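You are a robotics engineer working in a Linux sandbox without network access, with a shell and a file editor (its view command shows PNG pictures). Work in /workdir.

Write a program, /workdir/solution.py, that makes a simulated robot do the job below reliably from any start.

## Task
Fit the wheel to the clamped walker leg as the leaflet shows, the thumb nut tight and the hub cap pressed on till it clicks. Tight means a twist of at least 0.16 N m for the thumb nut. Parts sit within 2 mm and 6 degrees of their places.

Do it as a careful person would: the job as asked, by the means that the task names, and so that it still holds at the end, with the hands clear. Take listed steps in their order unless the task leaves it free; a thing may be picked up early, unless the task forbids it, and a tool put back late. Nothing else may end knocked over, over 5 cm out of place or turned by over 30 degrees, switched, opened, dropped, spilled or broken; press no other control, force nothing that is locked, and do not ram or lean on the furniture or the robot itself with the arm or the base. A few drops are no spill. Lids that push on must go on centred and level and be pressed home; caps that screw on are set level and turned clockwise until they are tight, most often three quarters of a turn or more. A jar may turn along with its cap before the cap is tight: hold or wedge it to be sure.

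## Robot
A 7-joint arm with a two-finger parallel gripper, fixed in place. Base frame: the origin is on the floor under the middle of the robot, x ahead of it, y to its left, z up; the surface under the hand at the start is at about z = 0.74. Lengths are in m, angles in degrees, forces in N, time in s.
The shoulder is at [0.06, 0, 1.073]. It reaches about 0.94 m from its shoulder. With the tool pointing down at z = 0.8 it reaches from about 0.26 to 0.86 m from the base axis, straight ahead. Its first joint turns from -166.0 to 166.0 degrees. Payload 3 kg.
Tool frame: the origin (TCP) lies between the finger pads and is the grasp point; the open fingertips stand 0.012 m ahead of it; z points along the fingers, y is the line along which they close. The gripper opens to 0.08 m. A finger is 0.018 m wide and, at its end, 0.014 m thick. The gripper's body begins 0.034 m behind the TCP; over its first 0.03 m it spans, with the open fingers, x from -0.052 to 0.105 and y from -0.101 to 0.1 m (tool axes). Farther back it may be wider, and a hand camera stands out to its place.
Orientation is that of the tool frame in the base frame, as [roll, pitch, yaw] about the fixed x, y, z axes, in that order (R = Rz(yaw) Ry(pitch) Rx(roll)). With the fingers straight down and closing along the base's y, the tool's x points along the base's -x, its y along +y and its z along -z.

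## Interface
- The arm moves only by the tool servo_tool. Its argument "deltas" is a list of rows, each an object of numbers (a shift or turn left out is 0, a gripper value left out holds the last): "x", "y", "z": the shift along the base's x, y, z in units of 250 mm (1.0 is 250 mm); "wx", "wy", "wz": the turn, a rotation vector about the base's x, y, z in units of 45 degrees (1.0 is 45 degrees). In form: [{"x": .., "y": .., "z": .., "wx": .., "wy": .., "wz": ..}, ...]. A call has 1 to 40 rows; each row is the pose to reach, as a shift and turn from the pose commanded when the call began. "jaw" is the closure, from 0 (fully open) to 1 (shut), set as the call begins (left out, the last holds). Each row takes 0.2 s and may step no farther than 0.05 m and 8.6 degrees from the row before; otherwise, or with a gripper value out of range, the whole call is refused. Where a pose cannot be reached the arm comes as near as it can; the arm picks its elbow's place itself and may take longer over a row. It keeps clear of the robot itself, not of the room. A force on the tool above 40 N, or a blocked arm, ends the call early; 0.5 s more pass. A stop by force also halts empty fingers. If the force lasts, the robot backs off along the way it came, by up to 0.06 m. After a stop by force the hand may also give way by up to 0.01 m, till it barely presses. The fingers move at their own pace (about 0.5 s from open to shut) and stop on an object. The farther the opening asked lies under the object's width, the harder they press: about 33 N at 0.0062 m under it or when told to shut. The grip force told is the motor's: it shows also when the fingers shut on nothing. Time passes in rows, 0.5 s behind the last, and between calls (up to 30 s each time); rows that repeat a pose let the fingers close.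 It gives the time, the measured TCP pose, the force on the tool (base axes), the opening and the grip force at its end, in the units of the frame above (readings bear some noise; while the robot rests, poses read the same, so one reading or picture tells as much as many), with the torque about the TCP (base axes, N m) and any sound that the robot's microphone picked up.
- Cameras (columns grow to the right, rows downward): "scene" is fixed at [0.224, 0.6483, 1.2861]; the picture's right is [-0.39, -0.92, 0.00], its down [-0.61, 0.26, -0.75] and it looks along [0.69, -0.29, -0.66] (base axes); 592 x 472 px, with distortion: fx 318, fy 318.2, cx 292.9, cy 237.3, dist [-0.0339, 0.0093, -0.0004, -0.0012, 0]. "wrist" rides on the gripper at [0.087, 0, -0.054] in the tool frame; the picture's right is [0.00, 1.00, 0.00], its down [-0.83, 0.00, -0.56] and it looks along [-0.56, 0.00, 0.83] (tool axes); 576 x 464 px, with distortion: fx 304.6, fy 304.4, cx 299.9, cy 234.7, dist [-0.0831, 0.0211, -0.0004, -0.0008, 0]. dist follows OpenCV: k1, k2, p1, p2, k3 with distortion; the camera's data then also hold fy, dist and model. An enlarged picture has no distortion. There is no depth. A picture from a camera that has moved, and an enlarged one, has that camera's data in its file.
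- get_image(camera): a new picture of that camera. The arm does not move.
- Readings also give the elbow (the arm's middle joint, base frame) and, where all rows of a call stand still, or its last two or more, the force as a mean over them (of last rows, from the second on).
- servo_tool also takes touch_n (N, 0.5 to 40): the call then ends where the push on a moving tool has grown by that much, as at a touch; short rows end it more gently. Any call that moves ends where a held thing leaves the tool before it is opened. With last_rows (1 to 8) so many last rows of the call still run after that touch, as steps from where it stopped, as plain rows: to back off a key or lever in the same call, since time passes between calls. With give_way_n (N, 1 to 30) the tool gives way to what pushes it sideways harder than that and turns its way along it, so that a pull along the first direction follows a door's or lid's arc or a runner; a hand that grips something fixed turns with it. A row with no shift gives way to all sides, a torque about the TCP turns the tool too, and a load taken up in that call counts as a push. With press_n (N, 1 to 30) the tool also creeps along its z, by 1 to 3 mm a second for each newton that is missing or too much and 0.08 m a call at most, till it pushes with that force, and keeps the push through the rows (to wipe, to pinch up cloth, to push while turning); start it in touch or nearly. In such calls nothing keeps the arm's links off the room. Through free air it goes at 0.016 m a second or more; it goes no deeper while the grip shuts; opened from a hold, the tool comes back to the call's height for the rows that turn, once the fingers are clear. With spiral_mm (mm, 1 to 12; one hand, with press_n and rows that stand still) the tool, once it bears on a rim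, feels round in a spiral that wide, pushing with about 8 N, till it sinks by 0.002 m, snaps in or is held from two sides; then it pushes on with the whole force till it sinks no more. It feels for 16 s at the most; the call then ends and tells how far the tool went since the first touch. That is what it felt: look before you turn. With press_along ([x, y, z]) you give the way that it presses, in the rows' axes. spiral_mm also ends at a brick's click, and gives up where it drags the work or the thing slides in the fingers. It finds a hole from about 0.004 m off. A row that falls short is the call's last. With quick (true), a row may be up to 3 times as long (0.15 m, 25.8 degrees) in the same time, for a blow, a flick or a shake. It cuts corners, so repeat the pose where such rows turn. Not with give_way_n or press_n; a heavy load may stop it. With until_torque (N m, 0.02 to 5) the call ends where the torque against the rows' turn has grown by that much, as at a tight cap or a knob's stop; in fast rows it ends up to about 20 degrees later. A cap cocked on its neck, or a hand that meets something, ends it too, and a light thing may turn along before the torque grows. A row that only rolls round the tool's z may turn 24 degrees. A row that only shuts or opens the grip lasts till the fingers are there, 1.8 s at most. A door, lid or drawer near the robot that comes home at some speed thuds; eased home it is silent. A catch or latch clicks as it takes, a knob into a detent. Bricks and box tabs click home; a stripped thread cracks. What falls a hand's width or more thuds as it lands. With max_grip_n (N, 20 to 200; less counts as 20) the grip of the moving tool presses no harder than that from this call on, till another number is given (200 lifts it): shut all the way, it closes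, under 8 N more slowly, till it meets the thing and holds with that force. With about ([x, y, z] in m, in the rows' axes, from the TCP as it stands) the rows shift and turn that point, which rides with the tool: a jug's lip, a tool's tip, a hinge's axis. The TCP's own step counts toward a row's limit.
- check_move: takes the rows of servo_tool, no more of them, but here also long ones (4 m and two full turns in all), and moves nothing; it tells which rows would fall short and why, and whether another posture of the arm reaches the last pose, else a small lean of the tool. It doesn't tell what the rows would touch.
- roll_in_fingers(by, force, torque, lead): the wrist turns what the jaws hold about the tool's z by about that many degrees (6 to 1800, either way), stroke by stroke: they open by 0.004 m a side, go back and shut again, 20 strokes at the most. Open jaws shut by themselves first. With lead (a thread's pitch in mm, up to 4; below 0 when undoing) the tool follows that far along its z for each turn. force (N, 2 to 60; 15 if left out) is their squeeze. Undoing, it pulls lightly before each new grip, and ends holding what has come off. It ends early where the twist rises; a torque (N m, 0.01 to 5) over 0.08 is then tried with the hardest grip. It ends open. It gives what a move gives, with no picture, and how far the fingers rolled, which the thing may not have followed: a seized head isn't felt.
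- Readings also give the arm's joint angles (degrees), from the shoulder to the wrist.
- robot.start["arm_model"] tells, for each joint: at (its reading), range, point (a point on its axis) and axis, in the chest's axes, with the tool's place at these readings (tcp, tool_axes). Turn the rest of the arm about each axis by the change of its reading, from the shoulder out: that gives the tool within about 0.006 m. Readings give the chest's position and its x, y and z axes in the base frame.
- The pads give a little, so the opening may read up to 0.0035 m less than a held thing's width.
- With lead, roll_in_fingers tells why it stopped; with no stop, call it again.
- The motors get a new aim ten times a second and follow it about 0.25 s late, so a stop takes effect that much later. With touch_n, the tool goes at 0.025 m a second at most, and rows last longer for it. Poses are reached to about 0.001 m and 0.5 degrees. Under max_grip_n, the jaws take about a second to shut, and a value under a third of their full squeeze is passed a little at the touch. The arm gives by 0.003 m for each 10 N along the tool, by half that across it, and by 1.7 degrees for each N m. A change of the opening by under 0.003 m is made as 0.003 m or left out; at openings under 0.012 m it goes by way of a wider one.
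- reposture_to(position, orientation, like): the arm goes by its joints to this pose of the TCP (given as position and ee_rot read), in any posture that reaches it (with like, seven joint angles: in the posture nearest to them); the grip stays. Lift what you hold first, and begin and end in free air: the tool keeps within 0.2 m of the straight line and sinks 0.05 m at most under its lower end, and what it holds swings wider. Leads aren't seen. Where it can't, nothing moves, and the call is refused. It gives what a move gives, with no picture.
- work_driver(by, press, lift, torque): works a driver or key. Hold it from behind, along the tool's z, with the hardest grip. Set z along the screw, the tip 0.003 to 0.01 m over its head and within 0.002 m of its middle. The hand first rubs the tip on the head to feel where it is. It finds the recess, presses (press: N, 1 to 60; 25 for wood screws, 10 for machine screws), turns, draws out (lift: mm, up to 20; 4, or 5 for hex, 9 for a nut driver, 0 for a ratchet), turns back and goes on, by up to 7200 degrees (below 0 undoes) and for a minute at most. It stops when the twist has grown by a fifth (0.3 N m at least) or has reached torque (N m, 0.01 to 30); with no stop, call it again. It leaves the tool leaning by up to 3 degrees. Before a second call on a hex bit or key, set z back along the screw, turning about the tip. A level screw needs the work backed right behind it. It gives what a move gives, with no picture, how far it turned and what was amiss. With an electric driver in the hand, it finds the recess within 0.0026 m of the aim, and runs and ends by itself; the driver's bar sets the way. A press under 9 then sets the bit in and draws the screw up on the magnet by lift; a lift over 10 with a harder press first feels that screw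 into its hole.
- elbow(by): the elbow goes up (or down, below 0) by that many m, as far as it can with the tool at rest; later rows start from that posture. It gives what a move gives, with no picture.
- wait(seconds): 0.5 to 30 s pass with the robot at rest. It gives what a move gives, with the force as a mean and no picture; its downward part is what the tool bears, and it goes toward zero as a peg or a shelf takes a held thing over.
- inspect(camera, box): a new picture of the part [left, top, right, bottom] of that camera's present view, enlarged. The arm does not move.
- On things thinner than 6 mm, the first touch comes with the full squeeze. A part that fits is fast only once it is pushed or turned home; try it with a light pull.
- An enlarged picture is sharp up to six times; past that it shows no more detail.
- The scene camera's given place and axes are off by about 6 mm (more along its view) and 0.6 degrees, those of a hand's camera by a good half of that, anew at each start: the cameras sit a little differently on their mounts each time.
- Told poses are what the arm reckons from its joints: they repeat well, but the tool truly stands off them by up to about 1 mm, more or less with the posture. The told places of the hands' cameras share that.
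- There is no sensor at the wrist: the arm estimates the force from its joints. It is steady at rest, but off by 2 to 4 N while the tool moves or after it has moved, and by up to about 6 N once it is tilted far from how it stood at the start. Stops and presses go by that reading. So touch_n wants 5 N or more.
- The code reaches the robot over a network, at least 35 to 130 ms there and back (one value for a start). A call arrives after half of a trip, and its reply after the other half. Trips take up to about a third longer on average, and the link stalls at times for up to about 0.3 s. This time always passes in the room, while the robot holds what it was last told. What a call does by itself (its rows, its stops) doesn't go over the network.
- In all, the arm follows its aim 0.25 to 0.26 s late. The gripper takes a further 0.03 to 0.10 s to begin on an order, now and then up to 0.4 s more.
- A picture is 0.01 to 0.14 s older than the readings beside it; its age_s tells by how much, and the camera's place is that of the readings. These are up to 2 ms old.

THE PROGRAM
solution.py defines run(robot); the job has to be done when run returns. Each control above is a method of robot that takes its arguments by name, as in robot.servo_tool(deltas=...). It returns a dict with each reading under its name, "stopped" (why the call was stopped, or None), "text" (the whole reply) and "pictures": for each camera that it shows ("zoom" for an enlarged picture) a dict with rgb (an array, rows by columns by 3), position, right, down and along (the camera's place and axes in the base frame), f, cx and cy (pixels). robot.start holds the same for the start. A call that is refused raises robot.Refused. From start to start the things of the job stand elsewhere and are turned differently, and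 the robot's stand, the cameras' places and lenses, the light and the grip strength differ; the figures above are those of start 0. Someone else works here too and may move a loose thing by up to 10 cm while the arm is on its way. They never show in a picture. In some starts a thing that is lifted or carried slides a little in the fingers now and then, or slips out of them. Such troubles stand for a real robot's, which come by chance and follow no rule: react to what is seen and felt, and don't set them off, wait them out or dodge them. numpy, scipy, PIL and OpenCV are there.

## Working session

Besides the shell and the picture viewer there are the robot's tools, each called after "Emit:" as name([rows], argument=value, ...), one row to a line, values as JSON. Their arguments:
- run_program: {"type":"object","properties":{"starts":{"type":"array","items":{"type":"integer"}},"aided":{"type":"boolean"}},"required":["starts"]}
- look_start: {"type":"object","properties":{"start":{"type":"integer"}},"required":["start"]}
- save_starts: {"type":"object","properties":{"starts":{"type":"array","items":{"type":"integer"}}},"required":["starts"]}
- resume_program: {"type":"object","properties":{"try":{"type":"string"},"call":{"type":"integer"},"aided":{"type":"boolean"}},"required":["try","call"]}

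Start 0 reads:
t: 0.0
position: [0.4557, 0.2937, 1.0671]
ee_rot: [180.0, 0.1, -179.9]
ft_force: [0.0, 0.0, 0.0]
wrist_torque: [0.0, 0.0, 0.0]
grip_width: 0.08
grasp_force: 0.1
joint angles: [36.5, -9.1, 0.0, 129.6, 0.0, 59.4, 36.5]
elbow: [0.085, 0.0191, 1.398]
chest position: [0.0001, 0.0001, 1.073]
chest axes: [[1.0, 0.0004, 0.0], [-0.0004, 1.0, 0.0], [0.0, 0.0, 1.0]]
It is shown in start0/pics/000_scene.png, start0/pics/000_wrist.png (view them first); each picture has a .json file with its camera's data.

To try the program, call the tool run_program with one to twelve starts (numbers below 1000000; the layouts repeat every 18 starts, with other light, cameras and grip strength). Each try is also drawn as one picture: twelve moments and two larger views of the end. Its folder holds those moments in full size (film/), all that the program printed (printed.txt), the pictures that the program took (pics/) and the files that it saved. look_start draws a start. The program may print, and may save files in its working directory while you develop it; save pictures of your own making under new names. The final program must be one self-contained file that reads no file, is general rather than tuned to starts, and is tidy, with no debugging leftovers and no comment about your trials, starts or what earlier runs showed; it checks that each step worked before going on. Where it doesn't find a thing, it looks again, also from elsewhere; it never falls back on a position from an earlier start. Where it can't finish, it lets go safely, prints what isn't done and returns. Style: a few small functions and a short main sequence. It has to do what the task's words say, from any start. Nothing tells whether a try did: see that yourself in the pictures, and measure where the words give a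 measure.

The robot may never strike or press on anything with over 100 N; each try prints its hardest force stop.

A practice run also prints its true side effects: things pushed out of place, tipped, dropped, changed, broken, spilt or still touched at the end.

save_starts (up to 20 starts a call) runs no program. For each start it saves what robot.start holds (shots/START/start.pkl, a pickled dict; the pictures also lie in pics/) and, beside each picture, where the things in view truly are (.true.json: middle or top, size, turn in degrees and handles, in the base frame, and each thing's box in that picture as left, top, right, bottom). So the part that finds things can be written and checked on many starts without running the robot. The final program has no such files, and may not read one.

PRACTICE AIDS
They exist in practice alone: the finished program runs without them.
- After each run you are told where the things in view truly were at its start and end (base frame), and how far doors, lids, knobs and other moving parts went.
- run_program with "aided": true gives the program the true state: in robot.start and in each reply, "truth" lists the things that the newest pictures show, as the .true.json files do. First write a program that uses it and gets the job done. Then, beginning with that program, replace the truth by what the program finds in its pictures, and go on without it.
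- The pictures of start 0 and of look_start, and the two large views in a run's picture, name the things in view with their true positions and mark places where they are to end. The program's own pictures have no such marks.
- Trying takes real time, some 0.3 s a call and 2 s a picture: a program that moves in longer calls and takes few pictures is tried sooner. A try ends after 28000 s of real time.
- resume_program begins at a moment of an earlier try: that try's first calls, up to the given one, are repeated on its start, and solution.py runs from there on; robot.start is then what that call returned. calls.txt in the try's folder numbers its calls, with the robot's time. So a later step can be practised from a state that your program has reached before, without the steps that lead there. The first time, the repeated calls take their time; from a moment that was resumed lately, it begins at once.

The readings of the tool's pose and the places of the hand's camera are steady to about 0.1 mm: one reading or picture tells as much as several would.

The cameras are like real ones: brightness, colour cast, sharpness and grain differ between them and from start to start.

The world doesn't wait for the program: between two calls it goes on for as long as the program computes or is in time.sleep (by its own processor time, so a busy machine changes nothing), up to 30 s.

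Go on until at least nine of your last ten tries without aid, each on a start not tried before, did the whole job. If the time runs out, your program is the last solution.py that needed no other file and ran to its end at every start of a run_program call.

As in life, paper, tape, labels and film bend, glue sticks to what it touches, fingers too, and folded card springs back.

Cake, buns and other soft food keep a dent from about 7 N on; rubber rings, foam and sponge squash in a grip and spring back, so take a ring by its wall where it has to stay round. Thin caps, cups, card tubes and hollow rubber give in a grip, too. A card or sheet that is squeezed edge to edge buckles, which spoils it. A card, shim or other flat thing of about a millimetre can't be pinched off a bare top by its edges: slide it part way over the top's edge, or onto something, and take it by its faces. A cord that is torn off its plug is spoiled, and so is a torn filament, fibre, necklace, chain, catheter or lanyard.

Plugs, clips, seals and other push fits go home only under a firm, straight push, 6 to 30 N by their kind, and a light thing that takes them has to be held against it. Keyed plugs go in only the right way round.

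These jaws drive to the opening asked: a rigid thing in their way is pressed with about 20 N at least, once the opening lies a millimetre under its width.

```bash
cd /workdir; ls -laR . | head -50; cat start0/pics/*.json; nproc; free -g; python3 -V
```

```text
.:
total 16
drwxr-xr-x  4 agent agent 4096 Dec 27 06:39 .
drwxr-xr-x 22 root  root  4096 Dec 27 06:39 ..
drwxr-xr-x  2 agent agent 4096 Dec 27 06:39 pics
drwxr-xr-x  3 agent agent 4096 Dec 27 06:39 start0

./pics:
total 8
drwxr-xr-x 2 agent agent 4096 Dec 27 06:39 .
drwxr-xr-x 4 agent agent 4096 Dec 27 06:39 ..

./start0:
total 12
drwxr-xr-x 3 agent agent 4096 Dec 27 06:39 .
drwxr-xr-x 4 agent agent 4096 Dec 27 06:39 ..
drwxr-xr-x 2 agent agent 4096 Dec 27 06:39 pics

./start0/pics:
total 736
drwxr-xr-x 2 agent agent   4096 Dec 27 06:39 .
drwxr-xr-x 3 agent agent   4096 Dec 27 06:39 ..
-rw-r--r-- 1 agent agent    278 Jan  1  1970 000_scene.json
-rw-r--r-- 1 agent agent 379465 Jan  1  1970 000_scene.png
-rw-r--r-- 1 agent agent    275 Jan  1  1970 000_wrist.json
-rw-r--r-- 1 agent agent 354149 Jan  1  1970 000_wrist.png
{"position": [0.224, 0.6483, 1.2861], "right": [-0.3871, -0.9221, 0.0], "down": [-0.6131, 0.2574, -0.7469], "along": [0.6887, -0.2891, -0.6649], "f": 318.0, "cx": 292.9, "cy": 237.3, "fy": 318.2, "dist": [-0.0339, 0.0093, -0.0004, -0.0012, 0], "model": "radial", "age_s": 0.025}{"position": [0.369, 0.2925, 1.1191], "right": [-0.0002, 1.0, 0.0026], "down": [0.8259, -0.0012, 0.5639], "along": [0.5639, 0.0023, -0.8259], "f": 304.6, "cx": 299.9, "cy": 234.7, "fy": 304.4, "dist": [-0.0831, 0.0211, -0.0004, -0.0008, 0], "model": "radial", "age_s": 0.041}2
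               total        used        free      shared  buff/cache   available
Mem:               3           0           3           0           0           3
Swap:              0           0           0
Python 3.13.15
```

View /workdir/start0/pics/000_scene.png

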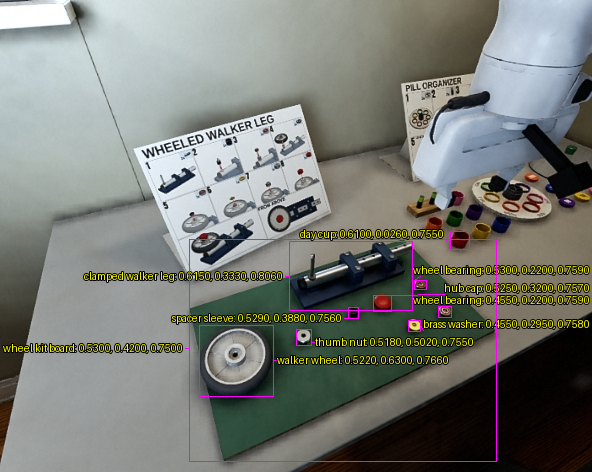

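View /workdir/start0/pics/000_wrist.png

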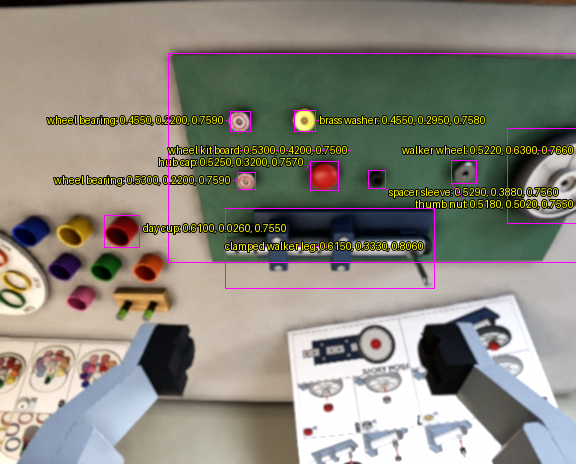

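Emit:
save_starts(starts=[0,1,2,3,4,5,6,7,8,9,10,11,12,13,14,15,16,17])

```text
shots/0: start.pkl, pics/000_scene.true.json, pics/000_wrist.true.json
shots/1: start.pkl, pics/000_scene.true.json, pics/000_wrist.true.json
shots/2: start.pkl, pics/000_scene.true.json, pics/000_wrist.true.json
shots/3: start.pkl, pics/000_scene.true.json, pics/000_wrist.true.json
shots/4: start.pkl, pics/000_scene.true.json, pics/000_wrist.true.json
shots/5: start.pkl, pics/000_scene.true.json, pics/000_wrist.true.json
shots/6: start.pkl, pics/000_scene.true.json, pics/000_wrist.true.json
shots/7: start.pkl, pics/000_scene.true.json, pics/000_wrist.true.json
shots/8: start.pkl, pics/000_scene.true.json, pics/000_wrist.true.json
shots/9: start.pkl, pics/000_scene.true.json, pics/000_wrist.true.json
shots/10: start.pkl, pics/000_scene.true.json, pics/000_wrist.true.json
shots/11: start.pkl, pics/000_scene.true.json, pics/000_wrist.true.json
shots/12: start.pkl, pics/000_scene.true.json, pics/000_wrist.true.json
shots/13: start.pkl, pics/000_scene.true.json, pics/000_wrist.true.json
shots/14: start.pkl, pics/000_scene.true.json, pics/000_wrist.true.json
shots/15: start.pkl, pics/000_scene.true.json, pics/000_wrist.true.json
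shots/16: start.pkl, pics/000_scene.true.json, pics/000_wrist.true.json
shots/17: start.pkl, pics/000_scene.true.json, pics/000_wrist.true.json
```

```bash
cd /workdir; cat > solution.py <<'E'
import numpy as np
def run(robot):
    print(robot.start.keys())
    print(robot.start['text'])
    print(robot.start.get('truth'))
    for box in ([130,100,335,270],[135,130,235,210],[215,110,315,190],[155,185,255,265],[235,165,335,245],[280,230,420,320],[195,320,285,400],[285,270,465,350]):
        r=robot.inspect(camera='scene',box=box)
        print(r['text'], {k:(v if k!='rgb' else v.shape) for k,v in r['pictures']['zoom'].items()})
    for box in ([280,290,560,464],[220,100,330,200],[300,150,400,210],[440,130,576,230],[340,200,450,300]):
        r=robot.inspect(camera='wrist',box=box)
        print(r['text'])
E
```

```text
(no output)
```

Emit:
run_program(starts=[0], aided=true)

```text
start 0: the program ran to its end; ended at 2 s after 13 calls; force stops 0; side effects: none; picture: runs/002_start0/film.png
truly, at the start (base frame, m): spacer sleeve middle [0.529, 0.388, 0.756], turned 49.0 degrees; wheel bearing middle [0.455, 0.22, 0.759], turned -90.0 degrees; walker wheel middle [0.522, 0.63, 0.766], turned -5.0 degrees; wheel bearing middle [0.53, 0.22, 0.759], turned -90.0 degrees; brass washer middle [0.455, 0.295, 0.758], turned -90.0 degrees; thumb nut middle [0.518, 0.502, 0.755], turned 47.0 degrees; hub cap middle [0.525, 0.32, 0.757], turned -90.0 degrees; clamped walker leg middle [0.615, 0.333, 0.806], turned -90.0 degrees; wheel kit board middle [0.53, 0.42, 0.75], turned -90.0 degrees; day cup middle [0.61, 0.026, 0.755], turned -90.0 degrees
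truly, at the end (base frame, m): spacer sleeve middle [0.529, 0.388, 0.756], turned 49.0 degrees; wheel bearing middle [0.455, 0.22, 0.759], turned -90.0 degrees; walker wheel middle [0.522, 0.63, 0.766], turned -5.0 degrees; wheel bearing middle [0.53, 0.22, 0.759], turned -90.0 degrees; brass washer middle [0.455, 0.295, 0.758], turned -90.0 degrees; thumb nut middle [0.518, 0.502, 0.755], turned 47.0 degrees; hub cap middle [0.525, 0.32, 0.757], turned -90.0 degrees; clamped walker leg middle [0.615, 0.333, 0.806], turned -90.0 degrees; wheel kit board middle [0.53, 0.42, 0.75], turned -90.0 degrees; day cup middle [0.61, 0.026, 0.755], turned -90.0 degrees
y([-0.6131,  0.2574, -0.7469]), 'along': array([ 0.6887, -0.2891, -0.6649]), 'f': 881.3, 'cx': 465.4, 'cy': 384.8, 'age_s': 0.025, 'rgb': (476, 592, 3)}
5.84 times; it has an f, cx and cy of its own {'position': array([0.224 , 0.6483, 1.2861]), 'right': array([-0.3871, -0.9221,  0.    ]), 'down': array([-0.6131,  0.2574, -0.7469]), 'along': array([ 0.6887, -0.2891, -0.6649]), 'f': 1855.8, 'cx': 929.9, 'cy': 633.3, 'age_s': 0.032, 'rgb': (476, 592, 3)}
5.88 times; it has an f, cx and cy of its own {'position': array([0.224 , 0.6483, 1.2861]), 'right': array([-0.3871, -0.9221,  0.    ]), 'down': array([-0.6131,  0.2574, -0.7469]), 'along': array([ 0.6887, -0.2891, -0.6649]), 'f': 1871.4, 'cx': 460.9, 'cy': 754.0, 'age_s': 0.026, 'rgb': (476, 592, 3)}
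5.88 times; it has an f, cx and cy of its own {'position': array([0.224 , 0.6483, 1.2861]), 'right': array([-0.3871, -0.9221,  0.    ]), 'down': array([-0.6131,  0.2574, -0.7469]), 'along': array([ 0.6887, -0.2891, -0.6649]), 'f': 1869.9, 'cx': 814.9, 'cy': 310.7, 'age_s': 0.033, 'rgb': (476, 592, 3)}
5.91 times; it has an f, cx and cy of its own {'position': array([0.224 , 0.6483, 1.2861]), 'right': array([-0.3871, -0.9221,  0.    ]), 'down': array([-0.6131,  0.2574, -0.7469]), 'along': array([ 0.6887, -0.2891, -0.6649]), 'f': 1877.8, 'cx': 342.4, 'cy': 429.0, 'age_s': 0.029, 'rgb': (476, 592, 3)}
4.19 times; it has an f, cx and cy of its own {'position': array([0.224 , 0.6483, 1.2861]), 'right': array([-0.3871, -0.9221,  0.    ]), 'down': array([-0.6131,  0.2574, -0.7469]), 'along': array([ 0.6887, -0.2891, -0.6649]), 'f': 1333.7, 'cx': 53.9, 'cy': 78.3, 'age_s': 0.039, 'rgb': (476, 592, 3)}
5.84 times; it has an f, cx and cy of its own {'position': array([0.224 , 0.6483, 1.2861]), 'right': array([-0.3871, -0.9221,  0.    ]), 'down': array([-0.6131,  0.2574, -0.7469]), 'along': array([ 0.6887, -0.2891, -0.6649]), 'f': 1857.0, 'cx': 607.4, 'cy': -484.2, 'age_s': 0.053, 'rgb': (476, 592, 3)}
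3.24 times; it has an f, cx and cy of its own {'position': array([0.224 , 0.6483, 1.2861]), 'right': array([-0.3871, -0.9221,  0.    ]), 'down': array([-0.6131,  0.2574, -0.7469]), 'along': array([ 0.6887, -0.2891, -0.6649]), 'f': 1030.2, 'cx': 25.4, 'cy': -0.3, 'age_s': 0.04, 'rgb': (476, 592, 3)}
1.90 times; it has an f, cx and cy of its own
4.48 times; it has an f, cx and cy of its own
5.67 times; it has an f, cx and cy of its own
3.76 times; it has an f, cx and cy of its own
4.49 times; it has an f, cx and cy of its own
```

```bash
cd /workdir; ls -R runs | head -60; cat runs/002_start0/printed.txt | cut -c1-3000 | head -30; cat shots/0/pics/000_scene.true.json
```

```text
runs:
002_start0

runs/002_start0:
calls.txt
film
film.png
pics
printed.txt
solution.py

runs/002_start0/film:
00_0s.png
01_0s.png
02_0s.png
03_0s.png
04_0s.png
05_0s.png
06_2s.png
07_2s.png
08_2s.png
09_2s.png
10_2s.png
11_2s.png

runs/002_start0/pics:
000_scene.json
000_scene.png
000_wrist.json
000_wrist.png
001_zoom.json
001_zoom.png
002_zoom.json
002_zoom.png
003_zoom.json
003_zoom.png
004_zoom.json
004_zoom.png
005_zoom.json
005_zoom.png
006_zoom.json
006_zoom.png
007_zoom.json
007_zoom.png
008_zoom.json
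008_zoom.png
009_zoom.json
009_zoom.png
010_zoom.json
010_zoom.png
011_zoom.json
011_zoom.png
012_zoom.json
012_zoom.png
013_zoom.json
013_zoom.png
dict_keys(['stopped', 'text', 't', 'position', 'ee_rot', 'ft_force', 'wrist_torque', 'grip_width', 'grasp_force', 'joint angles', 'elbow', 'chest position', 'chest axes', 'truth', 'pictures', 'arm_model'])
t: 0.0
position: [0.4557, 0.2937, 1.0671]
ee_rot: [180.0, 0.1, -179.9]
ft_force: [0.0, 0.0, 0.0]
wrist_torque: [0.0, 0.0, 0.0]
grip_width: 0.08
grasp_force: 0.1
joint angles: [36.5, -9.1, 0.0, 129.6, 0.0, 59.4, 36.5]
elbow: [0.085, 0.0191, 1.398]
chest position: [0.0001, 0.0001, 1.073]
chest axes: [[1.0, 0.0004, 0.0], [-0.0004, 1.0, 0.0], [0.0, 0.0, 1.0]]
[{'name': 'spacer sleeve', 'centre': [0.529, 0.388, 0.756], 'size': [0.019, 0.019, 0.014], 'yaw': 49.0, 'tilt': 0, 'foot_top_z': [0.749, 0.763]}, {'name': 'wheel bearing', 'centre': [0.455, 0.22, 0.759], 'size': [0.022, 0.022, 0.007], 'yaw': -90.0, 'tilt': 0, 'foot_top_z': [0.756, 0.763]}, {'name': 'walker wheel', 'centre': [0.522, 0.63, 0.766], 'size': [0.127, 0.127, 0.034], 'yaw': -5.0, 'tilt': 0, 'foot_top_z': [0.749, 0.783]}, {'name': 'wheel bearing', 'centre': [0.53, 0.22, 0.759], 'size': [0.022, 0.022, 0.007], 'yaw': -90.0, 'tilt': 0, 'foot_top_z': [0.756, 0.763]}, {'name': 'brass washer', 'centre': [0.455, 0.295, 0.758], 'size': [0.024, 0.024, 0.002], 'yaw': -90.0, 'tilt': 0, 'foot_top_z': [0.757, 0.759]}, {'name': 'thumb nut', 'centre': [0.518, 0.502, 0.755], 'size': [0.027, 0.027, 0.013], 'yaw': 47.0, 'tilt': 0, 'foot_top_z': [0.749, 0.762]}, {'name': 'hub cap', 'centre': [0.525, 0.32, 0.757], 'size': [0.035, 0.035, 0.016], 'yaw': -90.0, 'tilt': 0, 'foot_top_z': [0.749, 0.765]}, {'name': 'clamped walker leg', 'centre': [0.615, 0.333, 0.806], 'size': [0.285, 0.08,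 0.115], 'yaw': -90.0, 'tilt': 0, 'foot_top_z': [0.749, 0.864]}, {'name': 'wheel kit board', 'centre': [0.53, 0.42, 0.75], 'size': [0.54, 0.29, 0.021], 'yaw': -90.0, 'tilt': 0, 'foot_top_z': [0.74, 0.761]}, {'name': 'day cup', 'centre': [0.61, 0.026, 0.755], 'size': [0.038, 0.038, 0.03], 'yaw': -90.0, 'tilt': 0, 'foot_top_z': [0.74, 0.77]}]
2.77 times; it has an f, cx and cy of its own {'position': array([0.224 , 0.6483, 1.2861]), 'right': array([-0.3871, -0.9221,  0.    ]), 'down': array([-0.6131,  0.2574, -0.7469]), 'along': array([ 0.6887, -0.2891, -0.6649]), 'f': 881.3, 'cx': 465.4, 'cy': 384.8, 'age_s': 0.025, 'rgb': (476, 592, 3)}
5.84 times; it has an f, cx and cy of its own {'position': array([0.224 , 0.6483, 1.2861]), 'right': array([-0.3871, -0.9221,  0.    ]), 'down': array([-0.6131,  0.2574, -0.7469]), 'along': array([ 0.6887, -0.2891, -0.6649]), 'f': 1855.8, 'cx': 929.9, 'cy': 633.3, 'age_s': 0.032, 'rgb': (476, 592, 3)}
5.88 times; it has an f, cx and cy of its own {'position': array([0.224 , 0.6483, 1.2861]), 'right': array([-0.3871, -0.9221,  0.    ]), 'down': array([-0.6131,  0.2574, -0.7469]), 'along': array([ 0.6887, -0.2891, -0.6649]), 'f': 1871.4, 'cx': 460.9, 'cy': 754.0, 'age_s': 0.026, 'rgb': (476, 592, 3)}
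5.88 times; it has an f, cx and cy of its own {'position': array([0.224 , 0.6483, 1.2861]), 'right': array([-0.3871, -0.9221,  0.    ]), 'down': array([-0.6131,  0.2574, -0.7469]), 'along': array([ 0.6887, -0.2891, -0.6649]), 'f': 1869.9, 'cx': 814.9, 'cy': 310.7, 'age_s': 0.033, 'rgb': (476, 592, 3)}
5.91 times; it has an f, cx and cy of its own {'position': array([0.224 , 0.6483, 1.2861]), 'right': array([-0.3871, -0.9221,  0.    ]), 'down': array([-0.6131,  0.2574, -0.7469]), 'along': array([ 0.6887, -0.2891, -0.6649]), 'f': 1877.8, 'cx': 342.4, 'cy': 429.0, 'age_s': 0.029, 'rgb': (476, 592, 3)}
4.19 times; it has an f, cx and cy of its own {'position': array([0.224 , 0.6483, 1.2861]), 'right': array([-0.3871, -0.9221,  0.    ]), 'down': array([-0.6131,  0.2574, -0.7469]), 'along': array([ 0.6887, -0.2891, -0.6649]), 'f': 1333.7, 'cx': 53.9, 'cy': 78.3, 'age_s': 0.039, 'rgb': (476, 592, 3)}
5.84 times; it has an f, cx and cy of its own {'position': array([0.224 , 0.6483, 1.2861]), 'right': array([-0.3871, -0.9221,  0.    ]), 'down': array([-0.6131,  0.2574, -0.7469]), 'along': array([ 0.6887, -0.2891, -0.6649]), 'f': 1857.0, 'cx': 607.4, 'cy': -484.2, 'age_s': 0.053, 'rgb': (476, 592, 3)}
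3.24 times; it has an f, cx and cy of its own {'position': array([0.224 , 0.6483, 1.2861]), 'right': array([-0.3871, -0.9221,  0.    ]), 'down': array([-0.6131,  0.2574, -0.7469]), 'along': array([ 0.6887, -0.2891, -0.6649]), 'f': 1030.2, 'cx': 25.4, 'cy': -0.3, 'age_s': 0.04, 'rgb': (476, 592, 3)}
1.90 times; it has an f, cx and cy of its own
4.48 times; it has an f, cx and cy of its own
5.67 times; it has an f, cx and cy of its own
3.76 times; it has an f, cx and cy of its own
4.49 times; it has an f, cx and cy of its own
{"time_s": 0.0, "things": [{"name": "spacer sleeve", "centre": [0.529, 0.388, 0.756], "size": [0.019, 0.019, 0.014], "yaw": 49.0, "tilt": 0, "foot_top_z": [0.749, 0.763], "box": [348, 307, 358, 318]}, {"name": "wheel bearing", "centre": [0.455, 0.22, 0.759], "size": [0.022, 0.022, 0.007], "yaw": -90.0, "tilt": 0, "foot_top_z": [0.756, 0.763], "box": [438, 306, 451, 317]}, {"name": "walker wheel", "centre": [0.522, 0.63, 0.766], "size": [0.127, 0.127, 0.034], "yaw": -5.0, "tilt": 0, "foot_top_z": [0.749, 0.783], "box": [199, 325, 273, 396]}, {"name": "wheel bearing", "centre": [0.53, 0.22, 0.759], "size": [0.022, 0.022, 0.007], "yaw": -90.0, "tilt": 0, "foot_top_z": [0.756, 0.763], "box": [414, 280, 426, 289]}, {"name": "brass washer", "centre": [0.455, 0.295, 0.758], "size": [0.024, 0.024, 0.002], "yaw": -90.0, "tilt": 0, "foot_top_z": [0.757, 0.759], "box": [408, 320, 420, 331]}, {"name": "thumb nut", "centre": [0.518, 0.502, 0.755], "size": [0.027, 0.027, 0.013], "yaw": 47.0, "tilt": 0, "foot_top_z": [0.749, 0.762], "box": [296, 329, 311, 345]}, {"name": "hub cap", "centre": [0.525, 0.32, 0.757], "size": [0.035, 0.035, 0.016], "yaw": -90.0, "tilt": 0, "foot_top_z": [0.749, 0.765], "box": [373, 295, 391, 311]}, {"name": "clamped walker leg", "centre":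 [0.615, 0.333, 0.806], "size": [0.285, 0.08, 0.115], "yaw": -90.0, "tilt": 0, "foot_top_z": [0.749, 0.864], "box": [289, 241, 412, 310]}, {"name": "wheel kit board", "centre": [0.53, 0.42, 0.75], "size": [0.54, 0.29, 0.021], "yaw": -90.0, "tilt": 0, "foot_top_z": [0.74, 0.761], "box": [189, 239, 496, 461]}, {"name": "day cup", "centre": [0.61, 0.026, 0.755], "size": [0.038, 0.038, 0.03], "yaw": -90.0, "tilt": 0, "foot_top_z": [0.74, 0.77], "box": [450, 231, 469, 249]}]}
```

View /workdir/runs/002_start0/pics/001_zoom.png

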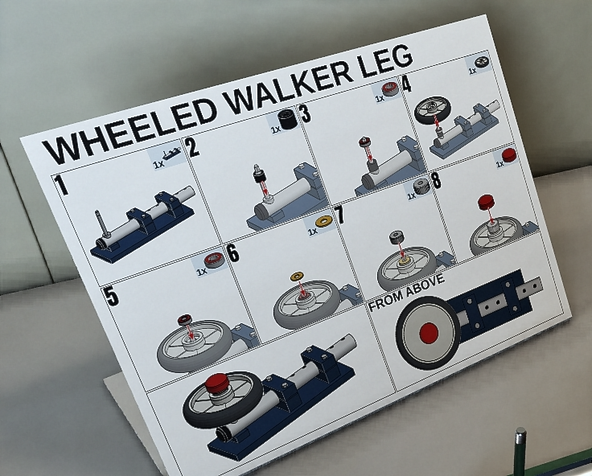

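```bash
cd /workdir; cat > mont.py <<'E'
import sys, cv2, numpy as np
def mont(files, out, cols=2, scale=1.0):
    ims=[cv2.imread(f) if isinstance(f,str) else f for f in files]
    ims=[cv2.resize(i,None,fx=scale,fy=scale,interpolation=cv2.INTER_AREA if scale<1 else cv2.INTER_CUBIC) for i in ims]
    h=max(i.shape[0] for i in ims); w=max(i.shape[1] for i in ims)
    rows=(len(ims)+cols-1)//cols
    M=np.zeros((rows*h,cols*w,3),np.uint8)
    for k,i in enumerate(ims):
        M[k//cols*h:k//cols*h+i.shape[0],k%cols*w:k%cols*w+i.shape[1]]=i
    cv2.imwrite(out,M)
if __name__=='__main__':
    mont(sys.argv[4:],sys.argv[1],int(sys.argv[2]),float(sys.argv[3]))
E
P=runs/002_start0/pics; python3 mont.py pics/m1.png 2 1.3 $P/00[2-5]_zoom.png;  python3 mont.py pics/m2.png 3 1 $P/00[6-8]_zoom.png $P/01[0-2]_zoom.png; python3 mont.py pics/m3.png 4 0.7 shots/{0,1,2,3,4,5,6,7,8,9,10,11}/pics/000_scene.png
```

```text
(no output)
```

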